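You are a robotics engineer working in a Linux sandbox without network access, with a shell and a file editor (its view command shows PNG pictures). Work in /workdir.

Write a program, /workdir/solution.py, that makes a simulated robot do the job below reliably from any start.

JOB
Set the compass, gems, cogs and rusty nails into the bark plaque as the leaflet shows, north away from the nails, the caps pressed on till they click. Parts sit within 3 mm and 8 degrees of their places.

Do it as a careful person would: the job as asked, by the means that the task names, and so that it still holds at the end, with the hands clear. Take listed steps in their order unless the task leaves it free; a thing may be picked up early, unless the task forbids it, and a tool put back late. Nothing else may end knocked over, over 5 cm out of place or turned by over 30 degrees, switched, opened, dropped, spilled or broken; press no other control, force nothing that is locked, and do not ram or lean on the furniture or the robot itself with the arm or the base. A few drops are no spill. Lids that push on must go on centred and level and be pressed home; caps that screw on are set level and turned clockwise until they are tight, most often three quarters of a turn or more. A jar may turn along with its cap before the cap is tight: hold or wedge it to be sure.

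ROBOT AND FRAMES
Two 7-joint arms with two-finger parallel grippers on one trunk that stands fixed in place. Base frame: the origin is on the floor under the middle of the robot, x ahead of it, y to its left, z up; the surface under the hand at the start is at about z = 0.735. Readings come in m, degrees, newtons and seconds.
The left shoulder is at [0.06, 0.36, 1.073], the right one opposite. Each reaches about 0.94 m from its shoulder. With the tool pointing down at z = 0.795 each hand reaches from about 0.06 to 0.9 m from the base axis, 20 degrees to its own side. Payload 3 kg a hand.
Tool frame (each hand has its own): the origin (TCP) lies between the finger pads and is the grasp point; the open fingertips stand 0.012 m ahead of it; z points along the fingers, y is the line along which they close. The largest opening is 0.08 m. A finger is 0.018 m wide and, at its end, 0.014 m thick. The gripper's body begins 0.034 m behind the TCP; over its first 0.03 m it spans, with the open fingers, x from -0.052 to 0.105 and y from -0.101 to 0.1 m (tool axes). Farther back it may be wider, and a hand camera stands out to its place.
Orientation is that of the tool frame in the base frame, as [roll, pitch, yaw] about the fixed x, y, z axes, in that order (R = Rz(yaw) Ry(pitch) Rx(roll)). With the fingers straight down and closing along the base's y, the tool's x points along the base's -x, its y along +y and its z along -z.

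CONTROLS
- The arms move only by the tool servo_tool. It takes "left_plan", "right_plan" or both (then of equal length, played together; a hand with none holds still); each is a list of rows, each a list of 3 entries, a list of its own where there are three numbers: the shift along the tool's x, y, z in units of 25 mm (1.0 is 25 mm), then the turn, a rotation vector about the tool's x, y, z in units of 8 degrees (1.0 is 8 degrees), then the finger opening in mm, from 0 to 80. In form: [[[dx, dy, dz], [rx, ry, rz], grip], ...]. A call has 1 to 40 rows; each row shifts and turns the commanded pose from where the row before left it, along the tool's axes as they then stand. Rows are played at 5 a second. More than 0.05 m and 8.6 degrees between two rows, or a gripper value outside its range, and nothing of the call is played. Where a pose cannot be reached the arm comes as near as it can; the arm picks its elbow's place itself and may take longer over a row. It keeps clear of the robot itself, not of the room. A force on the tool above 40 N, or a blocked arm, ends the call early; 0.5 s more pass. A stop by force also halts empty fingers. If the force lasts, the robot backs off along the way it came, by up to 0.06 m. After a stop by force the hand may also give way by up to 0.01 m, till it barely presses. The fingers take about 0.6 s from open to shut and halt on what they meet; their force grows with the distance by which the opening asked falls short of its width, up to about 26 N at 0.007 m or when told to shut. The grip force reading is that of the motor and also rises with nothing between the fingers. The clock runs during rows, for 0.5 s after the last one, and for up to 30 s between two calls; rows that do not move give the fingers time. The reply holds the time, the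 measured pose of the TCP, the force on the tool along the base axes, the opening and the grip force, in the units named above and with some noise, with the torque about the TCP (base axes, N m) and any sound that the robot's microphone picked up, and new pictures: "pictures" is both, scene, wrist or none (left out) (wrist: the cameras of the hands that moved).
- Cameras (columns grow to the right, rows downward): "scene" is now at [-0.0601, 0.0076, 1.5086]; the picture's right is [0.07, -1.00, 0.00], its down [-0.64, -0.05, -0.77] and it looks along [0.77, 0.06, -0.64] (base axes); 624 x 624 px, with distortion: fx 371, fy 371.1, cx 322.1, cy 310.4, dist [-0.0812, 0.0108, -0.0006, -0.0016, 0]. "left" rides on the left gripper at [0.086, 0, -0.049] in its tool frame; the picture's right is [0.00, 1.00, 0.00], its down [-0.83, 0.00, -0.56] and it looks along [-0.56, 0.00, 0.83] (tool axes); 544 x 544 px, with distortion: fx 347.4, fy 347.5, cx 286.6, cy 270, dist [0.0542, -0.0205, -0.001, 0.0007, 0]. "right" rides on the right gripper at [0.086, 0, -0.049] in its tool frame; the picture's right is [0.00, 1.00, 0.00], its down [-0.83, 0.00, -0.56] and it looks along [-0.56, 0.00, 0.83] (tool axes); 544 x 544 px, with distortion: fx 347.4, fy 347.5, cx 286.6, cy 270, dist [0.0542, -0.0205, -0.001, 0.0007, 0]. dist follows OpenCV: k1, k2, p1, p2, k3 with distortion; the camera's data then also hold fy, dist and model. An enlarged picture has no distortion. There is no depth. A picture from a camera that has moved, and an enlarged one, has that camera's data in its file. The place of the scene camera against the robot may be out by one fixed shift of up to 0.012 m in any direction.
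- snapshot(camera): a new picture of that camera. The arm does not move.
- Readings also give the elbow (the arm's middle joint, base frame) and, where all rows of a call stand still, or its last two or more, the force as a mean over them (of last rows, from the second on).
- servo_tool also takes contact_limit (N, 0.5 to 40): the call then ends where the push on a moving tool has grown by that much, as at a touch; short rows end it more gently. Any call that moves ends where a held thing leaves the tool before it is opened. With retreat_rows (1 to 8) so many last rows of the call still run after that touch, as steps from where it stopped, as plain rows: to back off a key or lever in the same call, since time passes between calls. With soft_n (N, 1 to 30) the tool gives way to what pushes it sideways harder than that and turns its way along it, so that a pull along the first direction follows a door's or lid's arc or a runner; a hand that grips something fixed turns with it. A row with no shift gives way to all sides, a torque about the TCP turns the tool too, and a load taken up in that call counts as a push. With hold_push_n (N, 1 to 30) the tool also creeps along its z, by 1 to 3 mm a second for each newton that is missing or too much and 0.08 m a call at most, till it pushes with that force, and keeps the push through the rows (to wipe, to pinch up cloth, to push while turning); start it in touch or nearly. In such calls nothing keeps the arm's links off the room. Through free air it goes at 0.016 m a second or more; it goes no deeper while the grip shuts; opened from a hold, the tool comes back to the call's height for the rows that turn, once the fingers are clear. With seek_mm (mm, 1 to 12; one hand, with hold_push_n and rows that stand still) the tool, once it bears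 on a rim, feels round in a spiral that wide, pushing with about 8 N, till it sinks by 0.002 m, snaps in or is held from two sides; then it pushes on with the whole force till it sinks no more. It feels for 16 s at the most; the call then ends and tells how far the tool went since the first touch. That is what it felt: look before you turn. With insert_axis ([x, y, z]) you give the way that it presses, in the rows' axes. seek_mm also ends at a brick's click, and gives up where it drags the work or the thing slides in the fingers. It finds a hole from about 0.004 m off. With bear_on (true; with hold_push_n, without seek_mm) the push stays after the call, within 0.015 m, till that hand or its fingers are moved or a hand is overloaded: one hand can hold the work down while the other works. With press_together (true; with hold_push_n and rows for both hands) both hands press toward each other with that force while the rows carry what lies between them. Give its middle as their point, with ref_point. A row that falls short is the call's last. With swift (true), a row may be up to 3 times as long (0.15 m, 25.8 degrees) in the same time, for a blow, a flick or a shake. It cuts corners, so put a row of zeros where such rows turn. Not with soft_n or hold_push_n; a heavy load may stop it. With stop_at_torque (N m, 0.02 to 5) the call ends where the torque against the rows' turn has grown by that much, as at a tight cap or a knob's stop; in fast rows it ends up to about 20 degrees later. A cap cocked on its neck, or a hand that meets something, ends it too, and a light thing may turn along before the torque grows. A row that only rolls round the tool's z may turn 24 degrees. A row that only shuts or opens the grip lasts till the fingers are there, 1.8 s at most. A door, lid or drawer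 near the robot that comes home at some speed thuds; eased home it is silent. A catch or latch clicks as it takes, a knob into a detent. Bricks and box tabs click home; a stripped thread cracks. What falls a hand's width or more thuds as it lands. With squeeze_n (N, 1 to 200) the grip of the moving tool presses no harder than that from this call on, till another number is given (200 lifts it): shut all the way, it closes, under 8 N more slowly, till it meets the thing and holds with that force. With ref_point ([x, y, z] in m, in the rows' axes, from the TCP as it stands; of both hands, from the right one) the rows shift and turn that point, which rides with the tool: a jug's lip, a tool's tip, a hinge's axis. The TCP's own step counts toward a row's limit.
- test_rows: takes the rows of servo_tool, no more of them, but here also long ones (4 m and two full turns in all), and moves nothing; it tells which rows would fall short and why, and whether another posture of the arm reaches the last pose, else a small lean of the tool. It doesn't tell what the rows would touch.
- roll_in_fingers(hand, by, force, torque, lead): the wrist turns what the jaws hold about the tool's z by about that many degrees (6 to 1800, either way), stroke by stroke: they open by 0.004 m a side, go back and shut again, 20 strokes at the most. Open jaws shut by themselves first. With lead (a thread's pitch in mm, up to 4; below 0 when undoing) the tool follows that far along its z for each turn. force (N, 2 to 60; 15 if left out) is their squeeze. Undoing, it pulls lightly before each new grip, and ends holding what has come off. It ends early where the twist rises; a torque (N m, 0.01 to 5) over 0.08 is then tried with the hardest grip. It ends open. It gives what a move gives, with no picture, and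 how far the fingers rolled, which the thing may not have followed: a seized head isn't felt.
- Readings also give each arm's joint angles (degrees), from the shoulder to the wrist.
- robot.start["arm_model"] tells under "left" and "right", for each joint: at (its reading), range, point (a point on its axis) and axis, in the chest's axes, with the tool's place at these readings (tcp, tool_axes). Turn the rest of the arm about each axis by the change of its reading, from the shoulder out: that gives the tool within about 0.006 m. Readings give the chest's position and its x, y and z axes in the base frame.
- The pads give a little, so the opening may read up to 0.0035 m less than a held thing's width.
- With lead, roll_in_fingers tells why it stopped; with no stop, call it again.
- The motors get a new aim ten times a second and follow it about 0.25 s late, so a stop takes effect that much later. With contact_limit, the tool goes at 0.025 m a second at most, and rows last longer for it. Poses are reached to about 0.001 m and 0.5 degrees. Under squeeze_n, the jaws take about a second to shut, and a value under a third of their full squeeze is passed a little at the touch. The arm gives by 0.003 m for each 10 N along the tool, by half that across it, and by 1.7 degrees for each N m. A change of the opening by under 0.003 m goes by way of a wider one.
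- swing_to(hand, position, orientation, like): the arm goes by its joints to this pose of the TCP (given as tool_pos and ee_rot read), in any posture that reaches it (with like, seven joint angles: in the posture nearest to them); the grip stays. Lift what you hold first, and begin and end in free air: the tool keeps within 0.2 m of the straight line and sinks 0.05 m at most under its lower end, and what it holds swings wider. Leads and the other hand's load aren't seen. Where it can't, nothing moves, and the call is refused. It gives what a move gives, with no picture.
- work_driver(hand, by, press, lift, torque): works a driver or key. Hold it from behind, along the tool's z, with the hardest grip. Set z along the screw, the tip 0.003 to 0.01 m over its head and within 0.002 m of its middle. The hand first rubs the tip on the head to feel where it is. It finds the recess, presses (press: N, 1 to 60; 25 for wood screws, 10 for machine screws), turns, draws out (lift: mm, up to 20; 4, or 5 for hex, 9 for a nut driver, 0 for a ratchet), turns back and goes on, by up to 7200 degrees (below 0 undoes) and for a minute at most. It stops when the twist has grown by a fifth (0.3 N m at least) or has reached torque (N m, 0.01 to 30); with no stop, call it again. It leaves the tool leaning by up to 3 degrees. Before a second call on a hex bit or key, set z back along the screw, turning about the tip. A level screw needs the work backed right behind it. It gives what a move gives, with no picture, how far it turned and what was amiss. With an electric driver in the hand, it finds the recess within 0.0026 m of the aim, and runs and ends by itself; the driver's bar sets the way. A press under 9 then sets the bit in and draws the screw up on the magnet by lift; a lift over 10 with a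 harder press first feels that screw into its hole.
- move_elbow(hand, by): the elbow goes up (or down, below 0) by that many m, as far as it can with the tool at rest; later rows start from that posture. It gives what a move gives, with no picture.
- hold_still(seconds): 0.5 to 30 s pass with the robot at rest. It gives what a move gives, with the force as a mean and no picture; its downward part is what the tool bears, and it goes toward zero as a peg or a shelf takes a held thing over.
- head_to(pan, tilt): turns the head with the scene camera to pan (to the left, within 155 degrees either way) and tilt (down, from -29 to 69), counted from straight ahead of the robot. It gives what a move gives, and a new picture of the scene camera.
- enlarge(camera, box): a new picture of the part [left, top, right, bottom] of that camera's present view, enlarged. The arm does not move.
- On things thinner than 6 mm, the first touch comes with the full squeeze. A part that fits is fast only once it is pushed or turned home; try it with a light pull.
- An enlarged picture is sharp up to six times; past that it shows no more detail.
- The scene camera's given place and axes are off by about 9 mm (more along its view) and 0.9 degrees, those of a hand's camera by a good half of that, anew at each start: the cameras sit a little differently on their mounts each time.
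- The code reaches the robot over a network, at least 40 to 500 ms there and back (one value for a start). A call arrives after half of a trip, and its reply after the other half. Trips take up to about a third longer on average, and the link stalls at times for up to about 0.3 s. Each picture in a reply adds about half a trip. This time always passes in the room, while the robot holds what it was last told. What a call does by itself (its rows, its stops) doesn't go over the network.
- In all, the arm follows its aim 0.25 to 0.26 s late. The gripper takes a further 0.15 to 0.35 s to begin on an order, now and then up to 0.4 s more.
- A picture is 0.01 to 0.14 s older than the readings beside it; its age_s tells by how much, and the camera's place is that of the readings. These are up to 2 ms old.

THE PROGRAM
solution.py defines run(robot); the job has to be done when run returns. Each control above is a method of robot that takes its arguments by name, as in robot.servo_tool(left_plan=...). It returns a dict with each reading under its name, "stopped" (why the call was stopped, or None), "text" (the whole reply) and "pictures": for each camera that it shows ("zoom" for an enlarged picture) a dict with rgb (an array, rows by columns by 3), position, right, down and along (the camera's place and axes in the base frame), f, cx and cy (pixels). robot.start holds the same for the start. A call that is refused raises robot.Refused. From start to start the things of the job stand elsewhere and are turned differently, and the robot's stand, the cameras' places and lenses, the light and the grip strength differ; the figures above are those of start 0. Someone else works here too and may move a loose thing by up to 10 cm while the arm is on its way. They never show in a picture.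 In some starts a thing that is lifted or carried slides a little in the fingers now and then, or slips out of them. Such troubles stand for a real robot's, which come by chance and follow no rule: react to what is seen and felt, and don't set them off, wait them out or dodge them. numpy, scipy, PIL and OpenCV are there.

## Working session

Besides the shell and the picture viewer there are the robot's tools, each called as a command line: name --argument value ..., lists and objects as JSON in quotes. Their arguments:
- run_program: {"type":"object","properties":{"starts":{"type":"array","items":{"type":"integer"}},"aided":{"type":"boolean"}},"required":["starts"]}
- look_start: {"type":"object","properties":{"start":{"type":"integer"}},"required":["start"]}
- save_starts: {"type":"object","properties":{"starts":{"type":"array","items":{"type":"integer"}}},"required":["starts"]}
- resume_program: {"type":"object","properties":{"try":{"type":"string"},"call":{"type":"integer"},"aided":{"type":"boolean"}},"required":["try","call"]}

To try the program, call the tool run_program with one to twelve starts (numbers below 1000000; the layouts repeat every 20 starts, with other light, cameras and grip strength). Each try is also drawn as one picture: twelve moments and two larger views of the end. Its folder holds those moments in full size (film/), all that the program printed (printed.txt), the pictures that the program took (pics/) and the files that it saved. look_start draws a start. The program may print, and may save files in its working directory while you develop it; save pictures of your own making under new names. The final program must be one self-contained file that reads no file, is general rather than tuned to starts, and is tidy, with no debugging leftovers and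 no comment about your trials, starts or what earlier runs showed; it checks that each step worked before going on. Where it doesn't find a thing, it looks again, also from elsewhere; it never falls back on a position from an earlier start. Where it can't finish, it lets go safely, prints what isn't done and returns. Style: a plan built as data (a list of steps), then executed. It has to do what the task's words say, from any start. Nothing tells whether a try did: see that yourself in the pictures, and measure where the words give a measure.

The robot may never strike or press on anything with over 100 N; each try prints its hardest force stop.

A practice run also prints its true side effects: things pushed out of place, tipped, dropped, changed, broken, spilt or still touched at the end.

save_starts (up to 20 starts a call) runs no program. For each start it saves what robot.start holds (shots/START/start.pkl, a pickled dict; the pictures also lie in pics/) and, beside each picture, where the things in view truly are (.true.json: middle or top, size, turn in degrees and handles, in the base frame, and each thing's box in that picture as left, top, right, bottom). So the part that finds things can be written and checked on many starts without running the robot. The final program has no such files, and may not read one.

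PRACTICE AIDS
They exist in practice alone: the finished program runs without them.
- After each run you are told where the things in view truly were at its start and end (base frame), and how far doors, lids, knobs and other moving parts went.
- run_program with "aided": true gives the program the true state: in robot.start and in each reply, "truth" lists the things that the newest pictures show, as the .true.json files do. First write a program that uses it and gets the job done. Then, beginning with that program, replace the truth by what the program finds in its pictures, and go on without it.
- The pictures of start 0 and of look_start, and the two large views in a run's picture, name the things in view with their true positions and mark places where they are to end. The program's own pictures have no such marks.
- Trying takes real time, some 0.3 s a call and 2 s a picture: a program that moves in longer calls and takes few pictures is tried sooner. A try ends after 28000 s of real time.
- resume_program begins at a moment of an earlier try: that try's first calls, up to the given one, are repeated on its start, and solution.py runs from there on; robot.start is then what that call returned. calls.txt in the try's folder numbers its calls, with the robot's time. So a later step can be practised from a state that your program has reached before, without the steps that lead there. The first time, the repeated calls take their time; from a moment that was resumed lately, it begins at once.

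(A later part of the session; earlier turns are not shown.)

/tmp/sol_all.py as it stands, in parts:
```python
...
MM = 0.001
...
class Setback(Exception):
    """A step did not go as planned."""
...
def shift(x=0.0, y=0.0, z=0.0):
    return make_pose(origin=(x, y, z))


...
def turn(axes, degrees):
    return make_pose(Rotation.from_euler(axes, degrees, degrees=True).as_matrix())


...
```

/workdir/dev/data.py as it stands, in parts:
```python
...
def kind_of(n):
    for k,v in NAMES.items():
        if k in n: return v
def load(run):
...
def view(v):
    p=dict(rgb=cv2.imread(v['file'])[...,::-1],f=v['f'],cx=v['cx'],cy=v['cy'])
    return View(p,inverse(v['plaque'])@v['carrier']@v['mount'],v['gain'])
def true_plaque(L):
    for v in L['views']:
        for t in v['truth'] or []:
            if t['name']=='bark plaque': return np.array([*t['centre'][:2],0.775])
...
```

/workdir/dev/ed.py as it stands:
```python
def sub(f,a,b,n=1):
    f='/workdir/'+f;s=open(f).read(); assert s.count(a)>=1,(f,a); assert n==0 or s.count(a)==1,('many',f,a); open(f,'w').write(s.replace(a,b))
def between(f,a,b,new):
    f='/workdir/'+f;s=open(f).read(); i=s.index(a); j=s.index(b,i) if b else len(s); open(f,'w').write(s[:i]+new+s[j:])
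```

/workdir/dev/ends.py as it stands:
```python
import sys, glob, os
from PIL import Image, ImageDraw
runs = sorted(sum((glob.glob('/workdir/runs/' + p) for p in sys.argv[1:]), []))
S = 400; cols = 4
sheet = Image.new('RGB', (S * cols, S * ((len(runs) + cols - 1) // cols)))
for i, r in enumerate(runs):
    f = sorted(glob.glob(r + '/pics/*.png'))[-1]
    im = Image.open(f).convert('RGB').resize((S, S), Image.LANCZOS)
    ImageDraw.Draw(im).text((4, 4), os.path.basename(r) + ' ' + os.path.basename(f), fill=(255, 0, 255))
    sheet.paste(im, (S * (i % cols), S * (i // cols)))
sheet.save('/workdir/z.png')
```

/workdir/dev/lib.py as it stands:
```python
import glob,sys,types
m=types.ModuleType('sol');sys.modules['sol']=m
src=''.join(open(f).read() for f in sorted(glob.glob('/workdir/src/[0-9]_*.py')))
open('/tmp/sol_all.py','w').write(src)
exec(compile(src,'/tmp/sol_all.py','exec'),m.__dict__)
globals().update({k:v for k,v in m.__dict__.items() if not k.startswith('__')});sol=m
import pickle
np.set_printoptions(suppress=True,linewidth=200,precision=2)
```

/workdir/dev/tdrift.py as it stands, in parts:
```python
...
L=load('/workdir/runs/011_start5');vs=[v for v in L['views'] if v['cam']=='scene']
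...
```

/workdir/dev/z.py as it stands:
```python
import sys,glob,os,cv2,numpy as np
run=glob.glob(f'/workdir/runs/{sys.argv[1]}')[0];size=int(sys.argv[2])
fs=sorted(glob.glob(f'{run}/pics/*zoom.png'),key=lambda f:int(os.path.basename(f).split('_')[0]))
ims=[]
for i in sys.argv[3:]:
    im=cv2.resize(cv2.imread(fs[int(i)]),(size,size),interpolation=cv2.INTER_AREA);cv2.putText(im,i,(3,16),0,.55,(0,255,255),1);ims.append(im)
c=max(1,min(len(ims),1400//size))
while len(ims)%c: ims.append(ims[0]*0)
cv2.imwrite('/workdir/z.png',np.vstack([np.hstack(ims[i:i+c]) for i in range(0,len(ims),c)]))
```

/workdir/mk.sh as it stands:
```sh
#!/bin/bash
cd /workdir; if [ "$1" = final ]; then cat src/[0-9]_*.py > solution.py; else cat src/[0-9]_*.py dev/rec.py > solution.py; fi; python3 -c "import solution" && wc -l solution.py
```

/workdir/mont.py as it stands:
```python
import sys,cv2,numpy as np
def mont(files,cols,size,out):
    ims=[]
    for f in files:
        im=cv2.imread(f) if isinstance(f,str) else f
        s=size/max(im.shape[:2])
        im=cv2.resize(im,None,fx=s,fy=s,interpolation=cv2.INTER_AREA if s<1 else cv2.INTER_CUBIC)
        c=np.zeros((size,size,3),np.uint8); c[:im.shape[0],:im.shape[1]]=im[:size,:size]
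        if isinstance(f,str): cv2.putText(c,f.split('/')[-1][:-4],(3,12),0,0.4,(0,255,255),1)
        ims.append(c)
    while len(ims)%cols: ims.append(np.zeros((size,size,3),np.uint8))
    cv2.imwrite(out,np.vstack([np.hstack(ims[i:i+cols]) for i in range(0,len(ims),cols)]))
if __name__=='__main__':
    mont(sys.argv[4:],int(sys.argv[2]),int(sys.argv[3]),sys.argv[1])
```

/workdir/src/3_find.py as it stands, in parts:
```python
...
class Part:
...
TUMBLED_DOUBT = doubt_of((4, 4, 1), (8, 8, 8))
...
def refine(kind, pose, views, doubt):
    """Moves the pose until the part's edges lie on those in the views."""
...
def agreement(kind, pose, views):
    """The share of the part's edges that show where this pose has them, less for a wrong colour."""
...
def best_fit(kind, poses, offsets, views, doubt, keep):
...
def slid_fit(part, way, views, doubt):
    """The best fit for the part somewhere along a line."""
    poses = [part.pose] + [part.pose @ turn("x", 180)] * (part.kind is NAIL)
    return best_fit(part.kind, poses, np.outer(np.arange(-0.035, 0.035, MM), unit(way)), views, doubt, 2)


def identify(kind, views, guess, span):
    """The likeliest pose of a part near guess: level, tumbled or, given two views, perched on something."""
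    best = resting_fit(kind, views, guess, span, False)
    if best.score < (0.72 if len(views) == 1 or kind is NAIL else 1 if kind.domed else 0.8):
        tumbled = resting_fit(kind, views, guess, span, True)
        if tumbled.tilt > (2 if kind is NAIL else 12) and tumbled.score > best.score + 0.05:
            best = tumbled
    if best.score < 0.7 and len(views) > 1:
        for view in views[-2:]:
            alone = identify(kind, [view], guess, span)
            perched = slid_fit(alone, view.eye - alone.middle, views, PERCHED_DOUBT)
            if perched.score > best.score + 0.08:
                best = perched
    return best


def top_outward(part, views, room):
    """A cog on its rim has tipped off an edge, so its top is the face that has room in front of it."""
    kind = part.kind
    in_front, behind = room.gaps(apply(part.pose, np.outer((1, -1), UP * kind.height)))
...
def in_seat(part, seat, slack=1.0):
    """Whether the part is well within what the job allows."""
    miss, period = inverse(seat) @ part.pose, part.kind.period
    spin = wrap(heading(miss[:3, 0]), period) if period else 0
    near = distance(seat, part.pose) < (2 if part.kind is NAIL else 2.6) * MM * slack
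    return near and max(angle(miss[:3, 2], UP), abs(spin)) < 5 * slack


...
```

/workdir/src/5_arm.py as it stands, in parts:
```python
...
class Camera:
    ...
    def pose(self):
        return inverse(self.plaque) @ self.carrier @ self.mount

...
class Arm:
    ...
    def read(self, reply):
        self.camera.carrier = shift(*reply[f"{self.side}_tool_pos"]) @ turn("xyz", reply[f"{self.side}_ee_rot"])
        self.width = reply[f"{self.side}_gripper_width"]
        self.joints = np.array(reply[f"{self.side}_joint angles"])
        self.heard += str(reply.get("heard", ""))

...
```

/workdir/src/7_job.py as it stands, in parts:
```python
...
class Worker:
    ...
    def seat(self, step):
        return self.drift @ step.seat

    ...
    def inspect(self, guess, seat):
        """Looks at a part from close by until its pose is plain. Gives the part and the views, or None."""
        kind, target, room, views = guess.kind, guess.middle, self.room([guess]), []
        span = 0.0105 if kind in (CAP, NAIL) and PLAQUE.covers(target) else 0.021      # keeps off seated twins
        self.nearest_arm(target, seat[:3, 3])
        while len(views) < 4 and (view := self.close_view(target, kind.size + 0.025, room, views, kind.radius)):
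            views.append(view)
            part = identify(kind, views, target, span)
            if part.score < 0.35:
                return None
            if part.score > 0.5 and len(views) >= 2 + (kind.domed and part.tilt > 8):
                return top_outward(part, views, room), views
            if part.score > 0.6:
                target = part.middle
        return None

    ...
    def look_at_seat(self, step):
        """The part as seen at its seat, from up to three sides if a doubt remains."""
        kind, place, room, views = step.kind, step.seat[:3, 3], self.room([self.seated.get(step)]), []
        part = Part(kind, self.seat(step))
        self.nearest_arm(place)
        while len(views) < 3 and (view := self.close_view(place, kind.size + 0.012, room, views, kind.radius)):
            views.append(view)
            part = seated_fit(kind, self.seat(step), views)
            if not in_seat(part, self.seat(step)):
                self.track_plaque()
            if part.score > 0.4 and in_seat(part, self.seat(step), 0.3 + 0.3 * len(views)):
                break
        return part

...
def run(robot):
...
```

```bash
cd /workdir/dev && cat data.py | head -40; python3 z.py 034_start66615 400 14 15 16 21
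```

```text
from lib import *
import glob,json,os
NAMES={'bezel':BEZEL,'compass':COMPASS,'teal':TEAL_GEM,'orange':ORANGE_GEM,'large brass':LARGE_COG,'copper':MEDIUM_COG,'small steel':SMALL_COG,'dome cap':CAP,'nail':NAIL}
def kind_of(n):
    for k,v in NAMES.items():
        if k in n: return v
def load(run):
    L=pickle.load(open(f'{run}/log.pkl','rb'));fs=sorted(glob.glob(f'{run}/pics/*zoom.png'),key=lambda f:int(os.path.basename(f).split('_')[0]))
    for v in L['views']: v['file']=fs[v['i']];v['run']=run
    if run.split('/')[-1][:3] in ('009','010'):
        for cam in ('scene','left','right'):
            vs=[v for v in L['views'] if v['cam']==cam]
            for v in vs: v['plaque'],v['mount'],v['gain']=vs[-1]['plaque'],vs[-1]['mount'],1
            g=colour_gain([view(v) for v in vs if v['tag'] in ('cal','headcal')])
            for v in vs: v['gain']=g
    return L
def view(v):
    p=dict(rgb=cv2.imread(v['file'])[...,::-1],f=v['f'],cx=v['cx'],cy=v['cy'])
    return View(p,inverse(v['plaque'])@v['carrier']@v['mount'],v['gain'])
def true_plaque(L):
    for v in L['views']:
        for t in v['truth'] or []:
            if t['name']=='bark plaque': return np.array([*t['centre'][:2],0.775])
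def all_truth(L):
    T={}
    for v in L['views']:
        for t in v['truth'] or []:
            if 'centre' in t and kind_of(t['name']): T.setdefault((t['name'],round(t['centre'][0]*50),round(t['centre'][1]*50)),t)
    return list(T.values())
RUNS=['/workdir/runs/009_start4','/workdir/runs/009_start6']+sorted(glob.glob('/workdir/runs/010_*'),key=lambda r:int(r.split('start')[1]))
def part_views():
    out=[]
    for r in RUNS:
        L=load(r);tp=true_plaque(L);g={}
        for v in L['views']:
            if v['tag'][:1]==('part',): g.setdefault(str(v['tag'][2]['centre']),[]).append(v)
        for vs in g.values():
            t=vs[0]['tag'][2]
            out.append(dict(run=r.split('start')[1],kind=kind_of(t['name']),t=t,c=np.array(t['centre'])-tp,vs=vs))
    return out
```

View /workdir/z.png

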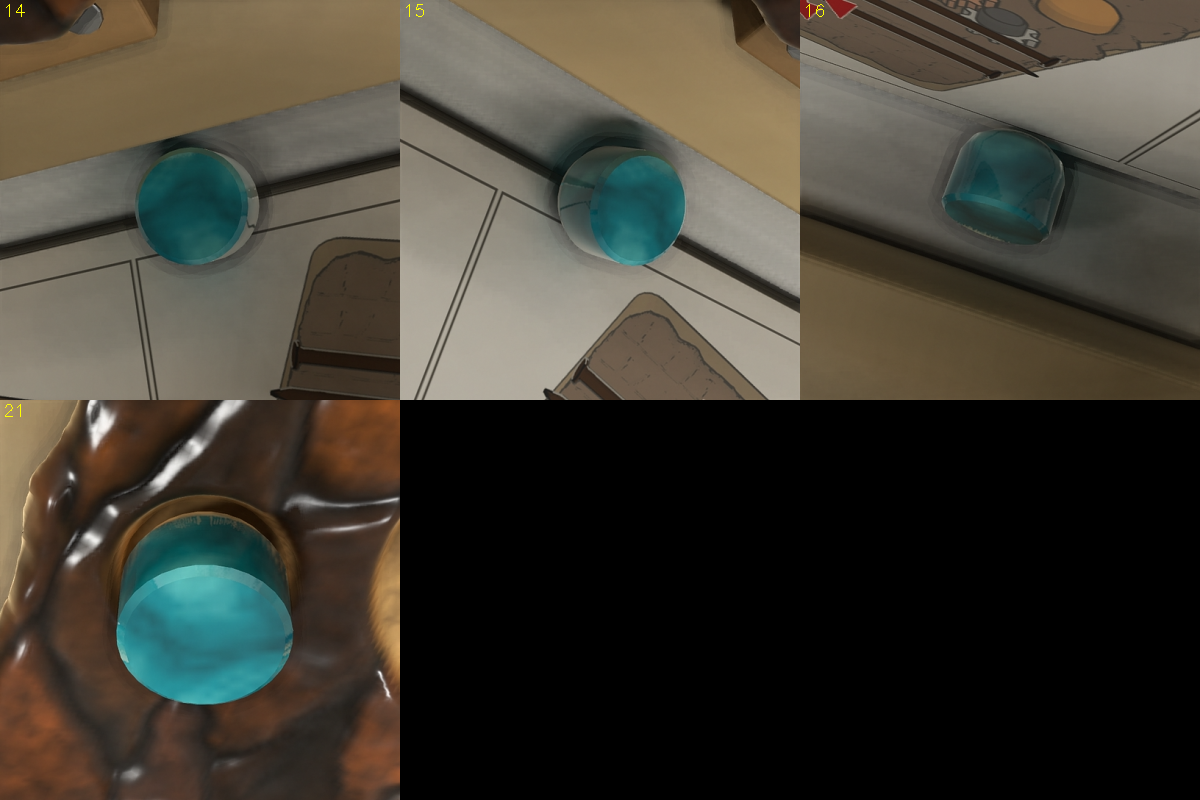

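```bash
cd /workdir/dev && cat > trev.py <<'E'
from data import *
import sys
from multiprocessing import Pool
def job(run):
    out=[]
    try: L=load(run)
    except Exception: return out
    tp=true_plaque(L); groups=[]; prev=-9
    for v in L['views']:
        if 'inspect' in v['by']:
            if v['i']==prev+1 and np.linalg.norm(v['middle']-groups[-1][-1]['middle'])<0.02: groups[-1].append(v)
            else: groups.append([v])
            prev=v['i']
    for g in groups:
        if len(g)<3: continue
        ts=[(np.linalg.norm(np.array(t['centre'])-tp-g[-1]['middle']),i,t) for i,t in enumerate(g[-1]['truth'] or []) if 'centre' in t and kind_of(t['name'])]
        if not ts: continue
        d,_,t=min(ts); kind=kind_of(t['name'])
        if d>0.01 or not kind.domed or t['tilt']<8: continue
        views=[view(v) for v in g]
        best=identify(kind,views,g[-1]['middle'],0.021)
        rev=best_fit(kind,[best.pose@turn('x',180)],np.outer(np.arange(-6,6.5,1)*MM,best.pose[:3,2]),views,TUMBLED_DOUBT,1)
        rev2=max((Part(kind,p,agreement(kind,p,views)) for p in (refine(kind,best.pose@turn('x',180)@shift(0,0,z*MM),views,TUMBLED_DOUBT) for z in (-4,-2,0,2,4))),key=lambda p:p.score)
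        out.append(f"{run.split('/')[-1]} {kind.name[:6]} z{g[0]['i']} true T{t['tilt']} | T{best.tilt:.0f} {best.score:.2f} | rev T{rev.tilt:.0f} {rev.score:.2f} | T{rev2.tilt:.0f} {rev2.score:.2f}")
    return out
if __name__=='__main__':
    runs=sorted(sum((glob.glob('/workdir/runs/'+p) for p in sys.argv[1:]),[]))
    with Pool(os.cpu_count()) as p:
        for o in p.imap(job,runs):
            for l in o: print(l)
E
nproc; time OMP_NUM_THREADS=1 OPENBLAS_NUM_THREADS=1 python3 trev.py '027_*' '028_*' '033_*' '034_*' > /tmp/trev.txt; wc -l /tmp/trev.txt; awk '{n=NF; if ($(n-7)-$(n-3)<0.15 || $(n-7)-$n<0.15) print}' /tmp/trev.txt
```

```text
2
30 /tmp/trev.txt
027_start55 teal g z14 true T128 | T129 0.76 | rev T48 0.68 | T48 0.68
027_start55 teal g z19 true T90 | T89 0.81 | rev T94 0.66 | T94 0.67
028_start52 cap z75 true T115 | T114 0.63 | rev T57 0.63 | T56 0.63
028_start52 cap z80 true T90 | T92 0.78 | rev T88 0.62 | T88 0.64
028_start56 cap z80 true T90 | T87 0.74 | rev T88 0.60 | T88 0.60
033_start20004 cap z78 true T118 | T119 0.71 | rev T56 0.56 | T56 0.56
033_start20004 cap z83 true T90 | T88 0.68 | rev T89 0.59 | T89 0.59
033_start31126 cap z101 true T90 | T84 0.68 | rev T91 0.52 | T101 0.56
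033_start66615 teal g z14 true T128 | T130 0.77 | rev T49 0.73 | T49 0.73
033_start70707 teal g z14 true T90 | T90 0.76 | rev T89 0.63 | T89 0.63
033_start83832 cap z64 true T115 | T121 0.71 | rev T58 0.73 | T58 0.73
034_start31126 cap z108 true T87 | T87 0.75 | rev T94 0.65 | T94 0.65
034_start57 orange z43 true T180 | T178 0.62 | rev T1 0.59 | T1 0.59
034_start57 orange z50 true T180 | T179 0.73 | rev T2 0.68 | T2 0.68
034_start66615 teal g z14 true T128 | T48 0.76 | rev T131 0.67 | T130 0.68
034_start66615 teal g z39 true T180 | T179 0.83 | rev T1 0.81 | T1 0.81
034_start70707 teal g z14 true T90 | T90 0.71 | rev T88 0.55 | T86 0.57
real	0m35.513s
user	0m56.256s
sys	0m0.537s
```

```bash
cd /workdir/dev && python3 - <<'E'
from ed import *
sub('src/3_find.py', '''                best = perched
    return best
''', '''                best = perched
    if kind.domed and 40 < best.tilt < 75:      # it looks much the same end for end, and only so rests unpropped
        on_dome = slid_fit(Part(kind, best.pose @ turn("x", 180)), best.pose[:3, 2], views, TUMBLED_DOUBT)
        if on_dome.score > best.score - 0.12:
            best = on_dome
    return best
''')
sub('src/7_job.py', "            if part.score > 0.4 and in_seat(part, self.seat(step), 0.3 + 0.3 * len(views)):", "            if part.score > 0.53 and in_seat(part, self.seat(step), 0.3 + 0.3 * len(views)):")
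sub('src/7_job.py', '''            if part.score < 0.35:
                raise Setback(f"the {step.kind.name} is not in its seat")''', '''            if part.score < (0.5 if step.kind.domed else 0.35):
                raise Setback(f"the {step.kind.name} is not in its seat")''')
E
OMP_NUM_THREADS=1 OPENBLAS_NUM_THREADS=1 python3 trev.py '02[0-9]_*' '03[034]_*' > /tmp/trev.txt; python3 - <<'E'
import re
L=open('/tmp/trev.txt').read().strip().split('\n');print(len(L))
for l in L:
    t,e=map(int,re.search(r'true T(\d+) \| T(\d+)',l).groups())
    if abs(t-e)>12 or 20<t<80: print(l)
E
```

```text
62
029_start45 cap z120 true T77 | T98 0.59 | rev T78 0.65 | T78 0.65
030_start51 teal g z22 true T140 | T29 0.67 | rev T147 0.67 | T141 0.75
```

```bash
cd /workdir/dev && python3 - <<'E'
from ed import *
sub('src/3_find.py', '''    if kind.domed and 40 < best.tilt < 75:      # it looks much the same end for end, and only so rests unpropped
        on_dome = slid_fit(Part(kind, best.pose @ turn("x", 180)), best.pose[:3, 2], views, TUMBLED_DOUBT)
        if on_dome.score > best.score - 0.12:
            best = on_dome
    return best
''', '''    return right_way_round(best, views) if kind.domed and best.tilt > 12 else best


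def right_way_round(part, views):
    """A tumbled gem or cap looks much the same end for end, but only a prop can keep it half upright."""
    kind, turned = part.kind, part.pose @ turn("x", 180)
    poses = [refine(kind, turned @ shift(0, 0, along * MM), views, TUMBLED_DOUBT) for along in range(-4, 5, 2)]
    return max([part] + [Part(kind, pose, agreement(kind, pose, views)) for pose in poses],
               key=lambda fit: fit.score - 0.12 * (40 < fit.tilt < 72) - 0.02 * (fit is not part))
''')
E
OMP_NUM_THREADS=1 OPENBLAS_NUM_THREADS=1 python3 trev.py '02[0-9]_*' '03[034]_*' > /tmp/trev.txt; python3 - <<'E'
import re
L=open('/tmp/trev.txt').read().strip().split('\n');print(len(L))
for l in L:
    t,e=map(int,re.search(r'true T(\d+) \| T(\d+)',l).groups())
    if abs(t-e)>12 or 20<t<80: print(l)
E
cd /workdir; grep -n "identify(" src/*.py; ./mk.sh final; awk 'length>120' src/*.py
```

```text
62
029_start45 cap z120 true T77 | T73 0.67 | rev T98 0.59 | T98 0.59
src/3_find.py:181:def identify(kind, views, guess, span):
src/3_find.py:190:            alone = identify(kind, [view], guess, span)
src/3_find.py:306:                fit = identify(kind, [view], place, span)
src/7_job.py:147:            part = identify(kind, views, target, span)
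1859 solution.py
```

run_program --starts '[215,217,206,212,204,216,207,209,202,205]'

```text
start 215: the program ran to its end; ended at 717 s after 481 calls; force stops 0; side effects: none; picture: runs/035_start215/film.png
truly, at the start (base frame, m): brass bezel middle [0.521, 0.256, 0.756], turned 123.0 degrees; large compass middle [0.74, -0.08, 0.761], turned -159.0 degrees; teal resin gem middle [0.852, 0.13, 0.746], turned 95.0 degrees; orange resin gem middle [0.496, 0.083, 0.744], turned -84.0 degrees; large brass cog middle [0.648, -0.225, 0.757], turned 127.0 degrees; medium copper cog middle [0.588, 0.002, 0.757], turned -83.0 degrees; small steel cog middle [0.625, -0.137, 0.757], turned 111.0 degrees; long rusty nail middle [0.652, 0.325, 0.768], turned -90.0 degrees; long rusty nail middle [0.7, 0.325, 0.768], turned -90.0 degrees; long rusty nail middle [0.748, 0.325, 0.768], turned -90.0 degrees; black dome cap middle [0.497, 0.008, 0.742], turned -135.0 degrees; black dome cap middle [0.64, 0.43, 0.76], turned -105.0 degrees; black dome cap middle [0.77, 0.219, 0.76], turned -165.0 degrees; blue work t-shirt middle [0.679, 0.651, 0.785], its own corners (two of the hem, then the upper outer ends) [[0.636, 0.553, 0.741], [0.655, 0.585, 0.74], [0.719, 0.555, 0.769], [0.704, 0.555, 0.743]], the middle of its top edge [0.701, 0.71, 0.818], 12% lying open; washing basket middle [0.685, 0.655, 0.777], turned 180.0 degrees; bark plaque middle [0.672, 0.125, 0.772], turned -90.0 degrees
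truly, at the end (base frame, m): brass bezel middle [0.744, 0.113, 0.776], turned 109.0 degrees; large compass middle [0.744, 0.113, 0.784], turned -89.0 degrees; teal resin gem middle [0.729, 0.162, 0.779], turned 78.0 degrees; orange resin gem middle [0.699, 0.084, 0.779], turned -84.0 degrees; large brass cog middle [0.68, 0.153, 0.779], turned -90.0 degrees; medium copper cog middle [0.671, 0.114, 0.779], turned -90.0 degrees; small steel cog middle [0.655, 0.087, 0.779], turned 70.0 degrees; long rusty nail middle [0.58, 0.127, 0.775], turned 90.0 degrees; long rusty nail middle [0.601, 0.122, 0.775], turned -90.0 degrees; long rusty nail middle [0.622, 0.128, 0.775], turned 90.0 degrees; black dome cap middle [0.655, 0.086, 0.79], turned 170.0 degrees; black dome cap middle [0.68, 0.153, 0.79], turned -105.0 degrees; black dome cap middle [0.671, 0.113, 0.79], turned 177.0 degrees; blue work t-shirt middle [0.679, 0.651, 0.785], its own corners (two of the hem, then the upper outer ends) [[0.636, 0.553, 0.741], [0.655, 0.585, 0.74], [0.719, 0.555, 0.769], [0.704, 0.555, 0.743]], the middle of its top edge [0.701, 0.71, 0.818], 12% lying open; folded blue t-shirt middle [0.714, -0.424, 0.764], turned -89.0 degrees; washing basket middle [0.685, 0.655, 0.777], turned 180.0 degrees
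The plaque is complete.

start 217: the program ran to its end; ended at 1246 s after 656 calls; force stops 0; side effects: none; picture: runs/035_start217/film.png
truly, at the start (base frame, m): brass bezel middle [0.542, -0.072, 0.741], turned -126.0 degrees; large compass middle [0.806, -0.09, 0.761], turned 118.0 degrees; teal resin gem middle [0.868, -0.201, 0.762], turned 19.0 degrees; orange resin gem middle [0.515, 0.01, 0.746], turned 104.0 degrees; large brass cog middle [0.774, -0.29, 0.757], turned 94.0 degrees; medium copper cog middle [0.675, -0.246, 0.757], turned 90.0 degrees; small steel cog middle [0.611, -0.243, 0.757], turned 73.0 degrees; long rusty nail middle [0.702, 0.225, 0.768], turned -90.0 degrees; long rusty nail middle [0.75, 0.225, 0.768], turned -90.0 degrees; long rusty nail middle [0.798, 0.225, 0.768], turned -90.0 degrees; black dome cap middle [0.828, 0.235, 0.76], turned 114.0 degrees; black dome cap middle [0.616, 0.329, 0.76], turned -17.0 degrees; black dome cap middle [0.689, 0.333, 0.76], turned -37.0 degrees; bark plaque middle [0.722, 0.025, 0.772], turned -90.0 degrees; plaque work board middle [0.727, 0.025, 0.751], turned -90.0 degrees
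truly, at the end (base frame, m): brass bezel middle [0.793, 0.013, 0.776], turned -90.0 degrees; large compass middle [0.793, 0.013, 0.784], turned -91.0 degrees; teal resin gem middle [0.78, 0.061, 0.779], turned 36.0 degrees; orange resin gem middle [0.749, -0.016, 0.779], turned 134.0 degrees; large brass cog middle [0.729, 0.053, 0.779], turned -90.0 degrees; medium copper cog middle [0.72, 0.014, 0.779], turned -90.0 degrees; small steel cog middle [0.704, -0.014, 0.779], turned 70.0 degrees; long rusty nail middle [0.651, 0.023, 0.775], turned -90.0 degrees; long rusty nail middle [0.629, 0.027, 0.775], turned 90.0 degrees; long rusty nail middle [0.671, 0.027, 0.775], turned 90.0 degrees; black dome cap middle [0.704, -0.013, 0.79], turned 42.0 degrees; black dome cap middle [0.72, 0.014, 0.79], turned -41.0 degrees; black dome cap middle [0.729, 0.053, 0.79], turned -38.0 degrees; blue work t-shirt middle [0.729, 0.552, 0.785], its own corners (two of the hem, then the upper outer ends) [[0.686, 0.453, 0.741], [0.704, 0.485, 0.74], [0.769, 0.455, 0.769], [0.754, 0.455, 0.743]], the middle of its top edge [0.75, 0.61, 0.818], 12% lying open; washing basket middle [0.735, 0.555, 0.777], turned -180.0 degrees; folded blue t-shirt middle [0.764, -0.524, 0.764], turned -89.0 degrees
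compass into the bezel: the right arm stopped in row 18 (right hand): the held thing left the tool; the commanded pose is now the measured one
compass into the bezel: the right arm stopped in row 4 (right hand): the held thing left the tool; the commanded pose is now the measured one
nail into the middle groove: the nail slipped out of the fingers
nail into the north groove: the fingers met something on the way to the nail
nail into the north groove: the fingers met something on the way to the nail
The plaque is complete.

start 206: the program ran to its end; ended at 1126 s after 668 calls; force stops 0; side effects: none; picture: runs/035_start206/film.png
truly, at the start (base frame, m): brass bezel middle [0.602, -0.094, 0.759], turned 117.0 degrees; large compass middle [0.787, -0.235, 0.755], turned -35.0 degrees; teal resin gem middle [0.76, -0.166, 0.762], turned 53.0 degrees; orange resin gem middle [0.591, -0.34, 0.762], turned 50.0 degrees; large brass cog middle [0.523, -0.252, 0.757], turned 72.0 degrees; medium copper cog middle [0.466, 0.021, 0.749], turned -23.0 degrees; small steel cog middle [0.741, -0.113, 0.757], turned -7.0 degrees; long rusty nail middle [0.602, 0.225, 0.768], turned -90.0 degrees; long rusty nail middle [0.65, 0.225, 0.768], turned -90.0 degrees; long rusty nail middle [0.698, 0.225, 0.768], turned -90.0 degrees; black dome cap middle [0.467, -0.043, 0.742], turned 99.0 degrees; black dome cap middle [0.784, 0.12, 0.742], turned 91.0 degrees; black dome cap middle [0.753, 0.29, 0.76], turned 98.0 degrees; bark plaque middle [0.622, 0.025, 0.772], turned -90.0 degrees; plaque work board middle [0.627, 0.025, 0.751], turned -90.0 degrees; blue work t-shirt middle [0.629, 0.552, 0.785], its own corners (two of the hem, then the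 upper outer ends) [[0.586, 0.453, 0.741], [0.604, 0.485, 0.74], [0.669, 0.455, 0.769], [0.654, 0.455, 0.743]], the middle of its top edge [0.65, 0.61, 0.818], 12% lying open
truly, at the end (base frame, m): brass bezel middle [0.692, 0.012, 0.776], turned 113.0 degrees; large compass middle [0.692, 0.012, 0.784], turned -89.0 degrees; teal resin gem middle [0.679, 0.062, 0.779], turned 53.0 degrees; orange resin gem middle [0.649, -0.016, 0.779], turned 46.0 degrees; large brass cog middle [0.629, 0.052, 0.779], turned -90.0 degrees; medium copper cog middle [0.62, 0.013, 0.779], turned -90.0 degrees; small steel cog middle [0.604, -0.014, 0.779], turned -10.0 degrees; long rusty nail middle [0.529, 0.027, 0.775], turned 90.0 degrees; long rusty nail middle [0.571, 0.027, 0.775], turned 90.0 degrees; long rusty nail middle [0.55, 0.021, 0.775], turned -90.0 degrees; black dome cap middle [0.62, 0.013, 0.79], turned -170.0 degrees; black dome cap middle [0.604, -0.014, 0.79], turned -28.0 degrees; black dome cap middle [0.629, 0.052, 0.79], turned 98.0 degrees; blue work t-shirt middle [0.629, 0.552, 0.785], its own corners (two of the hem, then the upper outer ends) [[0.586, 0.453, 0.741], [0.604, 0.485, 0.74], [0.669, 0.455, 0.769], [0.654, 0.455, 0.743]], the middle of its top edge [0.65, 0.61, 0.818], 12% lying open; washing basket middle [0.635, 0.555, 0.777], turned -180.0 degrees; folded blue t-shirt middle [0.664, -0.524, 0.764], turned -89.0 degrees
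bezel into its pocket: the brass bezel slipped out of the fingers
bezel into its pocket: the right arm stopped in row 8 (right hand): the held thing left the tool; the commanded pose is now the measured one
large cog onto its pin: the right arm stopped in row 8 (right hand): the held thing left the tool; the commanded pose is now the measured one
large cog onto its pin: the right arm stopped in row 15 (right hand): the held thing left the tool; the commanded pose is now the measured one
The plaque is complete.

start 212: the program ran to its end; ended at 973 s after 554 calls; force stops 0; side effects: none; picture: runs/035_start212/film.png
truly, at the start (base frame, m): brass bezel middle [0.713, -0.115, 0.759], turned 104.0 degrees; large compass middle [0.679, -0.264, 0.761], turned 47.0 degrees; teal resin gem middle [0.769, -0.23, 0.762], turned -165.0 degrees; orange resin gem middle [0.693, -0.204, 0.762], turned 125.0 degrees; large brass cog middle [0.637, -0.079, 0.757], turned 110.0 degrees; medium copper cog middle [0.519, -0.219, 0.757], turned -102.0 degrees; small steel cog middle [0.443, -0.083, 0.739], turned -89.0 degrees; long rusty nail middle [0.602, 0.225, 0.768], turned -90.0 degrees; long rusty nail middle [0.65, 0.225, 0.768], turned -90.0 degrees; long rusty nail middle [0.698, 0.225, 0.768], turned -90.0 degrees; black dome cap middle [0.447, -0.138, 0.742], turned 103.0 degrees; black dome cap middle [0.495, 0.123, 0.76], turned 0.0 degrees; black dome cap middle [0.464, 0.164, 0.743], turned 90.0 degrees; bark plaque middle [0.622, 0.025, 0.772], turned -90.0 degrees; plaque work board middle [0.627, 0.025, 0.751], turned -90.0 degrees; folded blue t-shirt middle [0.664, -0.524, 0.764], turned -89.0 degrees
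truly, at the end (base frame, m): brass bezel middle [0.695, 0.013, 0.776], turned 104.0 degrees; large compass middle [0.695, 0.013, 0.784], turned -89.0 degrees; teal resin gem middle [0.68, 0.062, 0.779], turned -165.0 degrees; orange resin gem middle [0.651, -0.017, 0.779], turned 126.0 degrees; large brass cog middle [0.63, 0.052, 0.779], turned -90.0 degrees; medium copper cog middle [0.622, 0.013, 0.779], turned -90.0 degrees; small steel cog middle [0.606, -0.014, 0.779], turned -170.0 degrees; long rusty nail middle [0.552, 0.02, 0.775], turned -90.0 degrees; long rusty nail middle [0.53, 0.027, 0.775], turned 90.0 degrees; long rusty nail middle [0.572, 0.027, 0.775], turned 90.0 degrees; black dome cap middle [0.622, 0.013, 0.79], turned 123.0 degrees; black dome cap middle [0.631, 0.052, 0.79], turned 0.0 degrees; black dome cap middle [0.606, -0.014, 0.79], turned 135.0 degrees; blue work t-shirt middle [0.629, 0.551, 0.785], its own corners (two of the hem, then the upper outer ends) [[0.586, 0.453, 0.741], [0.605, 0.485, 0.74], [0.669, 0.455, 0.769], [0.654, 0.455, 0.743]], the middle of its top edge [0.651, 0.61, 0.818], 12% lying open; washing basket middle [0.635, 0.555, 0.777], turned 180.0 degrees; folded blue t-shirt middle [0.664, -0.524, 0.764], turned -89.0 degrees
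nail into the north groove: the nail slipped out of the fingers
The plaque is complete.

start 204: the program ran to its end; ended at 842 s after 484 calls; force stops 0; side effects: none; picture: runs/035_start204/film.png
truly, at the start (base frame, m): brass bezel middle [0.587, -0.141, 0.759], turned 176.0 degrees; large compass middle [0.762, -0.055, 0.761], turned 81.0 degrees; teal resin gem middle [0.591, 0.211, 0.762], turned -163.0 degrees; orange resin gem middle [0.561, 0.169, 0.762], turned 142.0 degrees; large brass cog middle [0.489, 0.02, 0.739], turned -106.0 degrees; medium copper cog middle [0.792, -0.206, 0.757], turned -155.0 degrees; small steel cog middle [0.68, -0.079, 0.757], turned -171.0 degrees; long rusty nail middle [0.652, 0.275, 0.768], turned -90.0 degrees; long rusty nail middle [0.7, 0.275, 0.768], turned -90.0 degrees; long rusty nail middle [0.748, 0.275, 0.768], turned -90.0 degrees; black dome cap middle [0.496, -0.09, 0.742], turned -50.0 degrees; black dome cap middle [0.854, 0.043, 0.743], turned 162.0 degrees; black dome cap middle [0.704, 0.162, 0.76], turned -60.0 degrees; bark plaque middle [0.672, 0.075, 0.772], turned -90.0 degrees; plaque work board middle [0.677, 0.075, 0.751], turned -90.0 degrees
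truly, at the end (base frame, m): brass bezel middle [0.744, 0.064, 0.776], turned 176.0 degrees; large compass middle [0.744, 0.064, 0.784], turned -90.0 degrees; teal resin gem middle [0.73, 0.113, 0.779], turned -163.0 degrees; orange resin gem middle [0.7, 0.035, 0.779], turned 142.0 degrees; large brass cog middle [0.68, 0.104, 0.779], turned -90.0 degrees; medium copper cog middle [0.671, 0.065, 0.779], turned -90.0 degrees; small steel cog middle [0.656, 0.037, 0.779], turned -170.0 degrees; long rusty nail middle [0.601, 0.073, 0.775], turned -90.0 degrees; long rusty nail middle [0.581, 0.078, 0.775], turned 90.0 degrees; long rusty nail middle [0.623, 0.078, 0.775], turned 90.0 degrees; black dome cap middle [0.672, 0.064, 0.79], turned -50.0 degrees; black dome cap middle [0.655, 0.037, 0.79], turned 163.0 degrees; black dome cap middle [0.681, 0.104, 0.79], turned -61.0 degrees; blue work t-shirt middle [0.679, 0.601, 0.785], its own corners (two of the hem, then the upper outer ends) [[0.636, 0.503, 0.741], [0.655, 0.535, 0.74], [0.719, 0.505, 0.769], [0.704, 0.505, 0.743]], the middle of its top edge [0.701, 0.66, 0.818], 12% lying open; washing basket middle [0.685, 0.605, 0.777], turned 180.0 degrees; folded blue t-shirt middle [0.714, -0.474, 0.764], turned -89.0 degrees
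The plaque is complete.

start 216: the program ran to its end; ended at 840 s after 547 calls; force stops 0; side effects: none; picture: runs/035_start216/film.png
truly, at the start (base frame, m): brass bezel middle [0.605, -0.147, 0.759], turned 55.0 degrees; large compass middle [0.655, -0.231, 0.761], turned -157.0 degrees; teal resin gem middle [0.487, 0.105, 0.744], turned -58.0 degrees; orange resin gem middle [0.8, -0.128, 0.762], turned 131.0 degrees; large brass cog middle [0.648, -0.299, 0.757], turned -164.0 degrees; medium copper cog middle [0.703, -0.385, 0.757], turned 92.0 degrees; small steel cog middle [0.798, -0.221, 0.757], turned -61.0 degrees; long rusty nail middle [0.652, 0.175, 0.768], turned -90.0 degrees; long rusty nail middle [0.7, 0.175, 0.768], turned -90.0 degrees; long rusty nail middle [0.748, 0.175, 0.768], turned -90.0 degrees; black dome cap middle [0.618, 0.108, 0.76], turned 46.0 degrees; black dome cap middle [0.52, 0.155, 0.742], turned -90.0 degrees; black dome cap middle [0.491, 0.058, 0.742], turned 119.0 degrees; bark plaque middle [0.672, -0.025, 0.772], turned -90.0 degrees; plaque work board middle [0.677, -0.025, 0.751], turned -90.0 degrees; blue work t-shirt middle [0.679, 0.502, 0.785], its own corners (two of the hem, then the upper outer ends) [[0.636, 0.403, 0.741], [0.654, 0.435, 0.74], [0.719, 0.405, 0.769], [0.704, 0.405, 0.743]], the middle of its top edge [0.7, 0.56, 0.818], 12% lying open
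truly, at the end (base frame, m): brass bezel middle [0.743, -0.037, 0.776], turned 57.0 degrees; large compass middle [0.744, -0.037, 0.784], turned -89.0 degrees; teal resin gem middle [0.73, 0.012, 0.779], turned -58.0 degrees; orange resin gem middle [0.699, -0.066, 0.779], turned 131.0 degrees; large brass cog middle [0.679, 0.003, 0.779], turned -90.0 degrees; medium copper cog middle [0.67, -0.036, 0.779], turned -90.0 degrees; small steel cog middle [0.654, -0.063, 0.779], turned -50.0 degrees; long rusty nail middle [0.6, -0.027, 0.775], turned -90.0 degrees; long rusty nail middle [0.621, -0.022, 0.775], turned 90.0 degrees; long rusty nail middle [0.579, -0.022, 0.775], turned 90.0 degrees; black dome cap middle [0.679, 0.003, 0.79], turned 46.0 degrees; black dome cap middle [0.654, -0.063, 0.79], turned -106.0 degrees; black dome cap middle [0.67, -0.036, 0.79], turned 119.0 degrees; blue work t-shirt middle [0.679, 0.502, 0.785], its own corners (two of the hem, then the upper outer ends) [[0.636, 0.403, 0.741], [0.654, 0.435, 0.74], [0.719, 0.405, 0.769], [0.704, 0.405, 0.743]], the middle of its top edge [0.7, 0.56, 0.818], 12% lying open; washing basket middle [0.685, 0.505, 0.777], turned -180.0 degrees; folded blue t-shirt middle [0.714, -0.574, 0.764], turned -89.0 degrees
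bezel into its pocket: the brass bezel slipped out of the fingers
compass into the bezel: the right arm stopped in row 10 (right hand): the held thing left the tool; the commanded pose is now the measured one
compass into the bezel: the right arm stopped in row 8 (right hand): the held thing left the tool; the commanded pose is now the measured one
The plaque is complete.

start 207: the program ran to its end; ended at 741 s after 445 calls; force stops 0; side effects: none; picture: runs/035_start207/film.png
truly, at the start (base frame, m): brass bezel middle [0.809, -0.292, 0.759], turned -108.0 degrees; large compass middle [0.651, -0.425, 0.761], turned 174.0 degrees; teal resin gem middle [0.461, 0.11, 0.746], turned -88.0 degrees; orange resin gem middle [0.55, -0.354, 0.762], turned -97.0 degrees; large brass cog middle [0.775, -0.178, 0.757], turned -47.0 degrees; medium copper cog middle [0.533, -0.202, 0.757], turned -77.0 degrees; small steel cog middle [0.722, -0.279, 0.757], turned 155.0 degrees; long rusty nail middle [0.652, 0.125, 0.768], turned -90.0 degrees; long rusty nail middle [0.7, 0.125, 0.768], turned -90.0 degrees; long rusty nail middle [0.748, 0.125, 0.768], turned -90.0 degrees; black dome cap middle [0.713, 0.234, 0.76], turned -77.0 degrees; black dome cap middle [0.563, 0.045, 0.76], turned 74.0 degrees; blue work t-shirt middle [0.679, 0.451, 0.785], its own corners (two of the hem, then the upper outer ends) [[0.636, 0.353, 0.741], [0.655, 0.385, 0.74], [0.719, 0.355, 0.769], [0.704, 0.355, 0.743]], the middle of its top edge [0.701, 0.51, 0.818], 12% lying open; washing basket middle [0.685, 0.455, 0.777], turned 180.0 degrees; bark plaque middle [0.672, -0.075, 0.772], turned -90.0 degrees; folded blue t-shirt middle [0.714, -0.624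, 0.764], turned -89.0 degrees
truly, at the end (base frame, m): brass bezel middle [0.744, -0.087, 0.776], turned -90.0 degrees; large compass middle [0.745, -0.087, 0.784], turned -89.0 degrees; teal resin gem middle [0.73, -0.039, 0.779], turned 69.0 degrees; orange resin gem middle [0.7, -0.116, 0.779], turned -97.0 degrees; large brass cog middle [0.68, -0.047, 0.779], turned -90.0 degrees; medium copper cog middle [0.672, -0.087, 0.779], turned -90.0 degrees; small steel cog middle [0.656, -0.114, 0.779], turned 151.0 degrees; long rusty nail middle [0.581, -0.074, 0.775], turned 90.0 degrees; long rusty nail middle [0.623, -0.074, 0.775], turned 90.0 degrees; long rusty nail middle [0.601, -0.079, 0.775], turned -90.0 degrees; black dome cap middle [0.672, -0.087, 0.79], turned -93.0 degrees; black dome cap middle [0.681, -0.048, 0.79], turned -91.0 degrees; black dome cap middle [0.656, -0.114, 0.79], turned 57.0 degrees; blue work t-shirt middle [0.679, 0.451, 0.785], its own corners (two of the hem, then the upper outer ends) [[0.636, 0.353, 0.741], [0.655, 0.385, 0.74], [0.719, 0.355, 0.769], [0.704, 0.355, 0.743]], the middle of its top edge [0.701, 0.51, 0.818], 12% lying open; washing basket middle [0.685, 0.455, 0.777], turned 180.0 degrees; folded blue t-shirt middle [0.714, -0.624, 0.764], turned -89.0 degrees
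The plaque is complete.

start 209: the program ran to its end; ended at 662 s after 449 calls; force stops 0; side effects: none; picture: runs/035_start209/film.png
truly, at the start (base frame, m): brass bezel middle [0.747, -0.272, 0.759], turned -21.0 degrees; large compass middle [0.57, -0.366, 0.761], turned -149.0 degrees; teal resin gem middle [0.628, -0.379, 0.762], turned 73.0 degrees; orange resin gem middle [0.555, -0.219, 0.762], turned -112.0 degrees; large brass cog middle [0.701, -0.351, 0.757], turned -149.0 degrees; medium copper cog middle [0.651, -0.427, 0.757], turned 78.0 degrees; small steel cog middle [0.523, -0.137, 0.747], turned -89.0 degrees; long rusty nail middle [0.652, 0.125, 0.768], turned -90.0 degrees; long rusty nail middle [0.7, 0.125, 0.768], turned -90.0 degrees; long rusty nail middle [0.748, 0.125, 0.768], turned -90.0 degrees; black dome cap middle [0.734, 0.239, 0.76], turned 14.0 degrees; black dome cap middle [0.611, -0.159, 0.76], turned -69.0 degrees; black dome cap middle [0.57, 0.26, 0.76], turned -153.0 degrees; bark plaque middle [0.672, -0.075, 0.772], turned -90.0 degrees; plaque work board middle [0.677, -0.075, 0.751], turned -90.0 degrees; blue work t-shirt middle [0.679, 0.452, 0.785], its own corners (two of the hem, then the upper outer ends) [[0.636, 0.353, 0.741], [0.654, 0.385, 0.74], [0.719, 0.355, 0.769], [0.704, 0.355, 0.743]], the middle of its top edge [0.7, 0.51, 0.818], 12% lying open
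truly, at the end (base frame, m): brass bezel middle [0.744, -0.087, 0.776], turned -20.0 degrees; large compass middle [0.743, -0.087, 0.784], turned -89.0 degrees; teal resin gem middle [0.73, -0.039, 0.779], turned 72.0 degrees; orange resin gem middle [0.7, -0.116, 0.779], turned -113.0 degrees; large brass cog middle [0.68, -0.047, 0.779], turned -90.0 degrees; medium copper cog middle [0.671, -0.087, 0.779], turned -90.0 degrees; small steel cog middle [0.656, -0.114, 0.779], turned -130.0 degrees; long rusty nail middle [0.58, -0.073, 0.775], turned 90.0 degrees; long rusty nail middle [0.622, -0.072, 0.775], turned 90.0 degrees; long rusty nail middle [0.601, -0.079, 0.775], turned -90.0 degrees; black dome cap middle [0.68, -0.047, 0.79], turned 15.0 degrees; black dome cap middle [0.671, -0.087, 0.79], turned -69.0 degrees; black dome cap middle [0.655, -0.114, 0.79], turned 171.0 degrees; blue work t-shirt middle [0.679, 0.452, 0.785], its own corners (two of the hem, then the upper outer ends) [[0.636, 0.353, 0.741], [0.654, 0.385, 0.74], [0.719, 0.355, 0.769], [0.704, 0.355, 0.743]], the middle of its top edge [0.7, 0.51, 0.818], 12% lying open; washing basket middle [0.685, 0.455, 0.777], turned -180.0 degrees; folded blue t-shirt middle [0.714, -0.624, 0.764], turned -89.0 degrees
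The plaque is complete.

start 202: the program ran to its end; ended at 631 s after 421 calls; force stops 0; side effects: none; picture: runs/035_start202/film.png
truly, at the start (base frame, m): brass bezel middle [0.469, 0.149, 0.755], turned -125.0 degrees; large compass middle [0.442, -0.14, 0.743], turned -127.0 degrees; teal resin gem middle [0.621, -0.302, 0.762], turned -57.0 degrees; orange resin gem middle [0.673, -0.311, 0.762], turned 20.0 degrees; large brass cog middle [0.757, -0.217, 0.757], turned -32.0 degrees; medium copper cog middle [0.692, -0.21, 0.757], turned 135.0 degrees; small steel cog middle [0.493, -0.252, 0.757], turned 160.0 degrees; long rusty nail middle [0.602, 0.225, 0.768], turned -90.0 degrees; long rusty nail middle [0.65, 0.225, 0.768], turned -90.0 degrees; long rusty nail middle [0.698, 0.225, 0.768], turned -90.0 degrees; black dome cap middle [0.766, 0.227, 0.76], turned 30.0 degrees; black dome cap middle [0.543, 0.312, 0.76], turned 111.0 degrees; black dome cap middle [0.694, 0.328, 0.76], turned -97.0 degrees; folded blue t-shirt middle [0.664, -0.524, 0.764], turned -89.0 degrees; bark plaque middle [0.622, 0.025, 0.772], turned -90.0 degrees; folded blue t-shirt middle [0.681, -0.519, 0.744], turned -91.0 degrees
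truly, at the end (base frame, m): brass bezel middle [0.694, 0.013, 0.776], turned -81.0 degrees; large compass middle [0.695, 0.013, 0.784], turned -89.0 degrees; teal resin gem middle [0.681, 0.062, 0.779], turned -57.0 degrees; orange resin gem middle [0.651, -0.015, 0.779], turned 21.0 degrees; large brass cog middle [0.631, 0.053, 0.779], turned -90.0 degrees; medium copper cog middle [0.621, 0.013, 0.779], turned -90.0 degrees; small steel cog middle [0.605, -0.013, 0.779], turned 150.0 degrees; long rusty nail middle [0.551, 0.023, 0.775], turned -90.0 degrees; long rusty nail middle [0.572, 0.028, 0.775], turned 90.0 degrees; long rusty nail middle [0.53, 0.028, 0.775], turned 90.0 degrees; black dome cap middle [0.605, -0.014, 0.79], turned -6.0 degrees; black dome cap middle [0.621, 0.013, 0.79], turned 92.0 degrees; black dome cap middle [0.63, 0.053, 0.79], turned -98.0 degrees; blue work t-shirt middle [0.629, 0.552, 0.785], its own corners (two of the hem, then the upper outer ends) [[0.586, 0.453, 0.741], [0.604, 0.485, 0.74], [0.669, 0.455, 0.769], [0.654, 0.455, 0.743]], the middle of its top edge [0.65, 0.61, 0.818], 12% lying open; washing basket middle [0.635, 0.555, 0.777], turned -180.0 degrees; folded blue t-shirt middle [0.664, -0.524, 0.764], turned -89.0 degrees
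The plaque is complete.

start 205: the program ran to its end; ended at 644 s after 470 calls; force stops 0; side effects: none; picture: runs/035_start205/film.png
truly, at the start (base frame, m): brass bezel middle [0.584, -0.306, 0.759], turned -25.0 degrees; large compass middle [0.683, -0.171, 0.761], turned 19.0 degrees; teal resin gem middle [0.481, -0.077, 0.762], turned 95.0 degrees; orange resin gem middle [0.755, -0.17, 0.762], turned 169.0 degrees; large brass cog middle [0.48, -0.157, 0.757], turned 78.0 degrees; medium copper cog middle [0.687, -0.082, 0.757], turned -92.0 degrees; small steel cog middle [0.507, -0.274, 0.757], turned -33.0 degrees; long rusty nail middle [0.602, 0.225, 0.768], turned -90.0 degrees; long rusty nail middle [0.65, 0.225, 0.768], turned -90.0 degrees; long rusty nail middle [0.698, 0.225, 0.768], turned -90.0 degrees; black dome cap middle [0.511, 0.237, 0.76], turned 107.0 degrees; black dome cap middle [0.534, 0.349, 0.76], turned -44.0 degrees; black dome cap middle [0.439, 0.175, 0.742], turned 43.0 degrees; folded blue t-shirt middle [0.664, -0.524, 0.764], turned -89.0 degrees; folded blue t-shirt middle [0.681, -0.519, 0.744], turned -91.0 degrees; bark plaque middle [0.622, 0.025, 0.772], turned -90.0 degrees
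truly, at the end (base frame, m): brass bezel middle [0.694, 0.013, 0.776], turned -21.0 degrees; large compass middle [0.694, 0.013, 0.784], turned -90.0 degrees; teal resin gem middle [0.68, 0.063, 0.779], turned 95.0 degrees; orange resin gem middle [0.65, -0.015, 0.779], turned 169.0 degrees; large brass cog middle [0.63, 0.053, 0.779], turned -90.0 degrees; medium copper cog middle [0.621, 0.014, 0.779], turned -90.0 degrees; small steel cog middle [0.605, -0.013, 0.779], turned -10.0 degrees; long rusty nail middle [0.572, 0.029, 0.775], turned 90.0 degrees; long rusty nail middle [0.551, 0.022, 0.775], turned -90.0 degrees; long rusty nail middle [0.53, 0.028, 0.775], turned 90.0 degrees; black dome cap middle [0.621, 0.013, 0.79], turned 89.0 degrees; black dome cap middle [0.63, 0.053, 0.79], turned -62.0 degrees; black dome cap middle [0.605, -0.014, 0.79], turned 42.0 degrees; blue work t-shirt middle [0.629, 0.552, 0.785], its own corners (two of the hem, then the upper outer ends) [[0.586, 0.453, 0.741], [0.604, 0.485, 0.74], [0.669, 0.455, 0.769], [0.654, 0.455, 0.743]], the middle of its top edge [0.65, 0.61, 0.818], 12% lying open; washing basket middle [0.635, 0.555, 0.777], turned -180.0 degrees; folded blue t-shirt middle [0.664, -0.524, 0.764], turned -89.0 degrees
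The plaque is complete.
```

```bash
cd /workdir && sed -i 's/S = 400; cols = 4/S = 300; cols = 5/' dev/ends.py && python3 dev/ends.py '035_*'; cmp solution.py runs/035_start205/solution.py && echo same; grep -nci "truth\|pickle\|open(\|debug" solution.py; grep -n "print(" solution.py; python3 - <<'E'
import numpy as np
seat=np.array([(72,-12),(72,-12),(58,37),(28,-41),(8,28),(-1,-11.5),(-17,-38.5),(-50,3),(-71,-3),(-92,3)])
E={215:[744,113,744,113,729,162,699,84,680,153,671,114,655,87,622,128,601,122,580,127],
217:[793,13,793,13,780,61,749,-16,729,53,720,14,704,-14,671,27,651,23,629,27],
206:[692,12,692,12,679,62,649,-16,629,52,620,13,604,-14,571,27,550,21,529,27],
212:[695,13,695,13,680,62,651,-17,630,52,622,13,606,-14,572,27,552,20,530,27],
204:[744,64,744,64,730,113,700,35,680,104,671,65,656,37,623,78,601,73,581,78],
216:[743,-37,744,-37,730,12,699,-66,679,3,670,-36,654,-63,621,-22,600,-27,579,-22],
207:[744,-87,745,-87,730,-39,700,-116,680,-47,672,-87,656,-114,623,-74,601,-79,581,-74],
209:[744,-87,743,-87,730,-39,700,-116,680,-47,671,-87,656,-114,622,-72,601,-79,580,-73],
202:[694,13,695,13,681,62,651,-15,631,53,621,13,605,-13,572,28,551,23,530,28],
205:[694,13,694,13,680,63,650,-15,630,53,621,14,605,-13,572,29,551,22,530,28]}
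print({k:round(float(np.linalg.norm((d:=np.reshape(v,(-1,2))-seat)-d[:7].mean(0),axis=1).max()),1) for k,v in E.items()})
E
```

```text
same
0
1806:                print(f"{step.name}: {setback}")
1842:            print(f"Setback: {setback}")
1859:    print("Not done: " + "; ".join(undone) if undone else "The plaque is complete.")
{215: 1.2, 217: 1.4, 206: 0.8, 212: 1.6, 204: 1.3, 216: 0.9, 207: 1.8, 209: 1.0, 202: 1.0, 205: 0.6}
```

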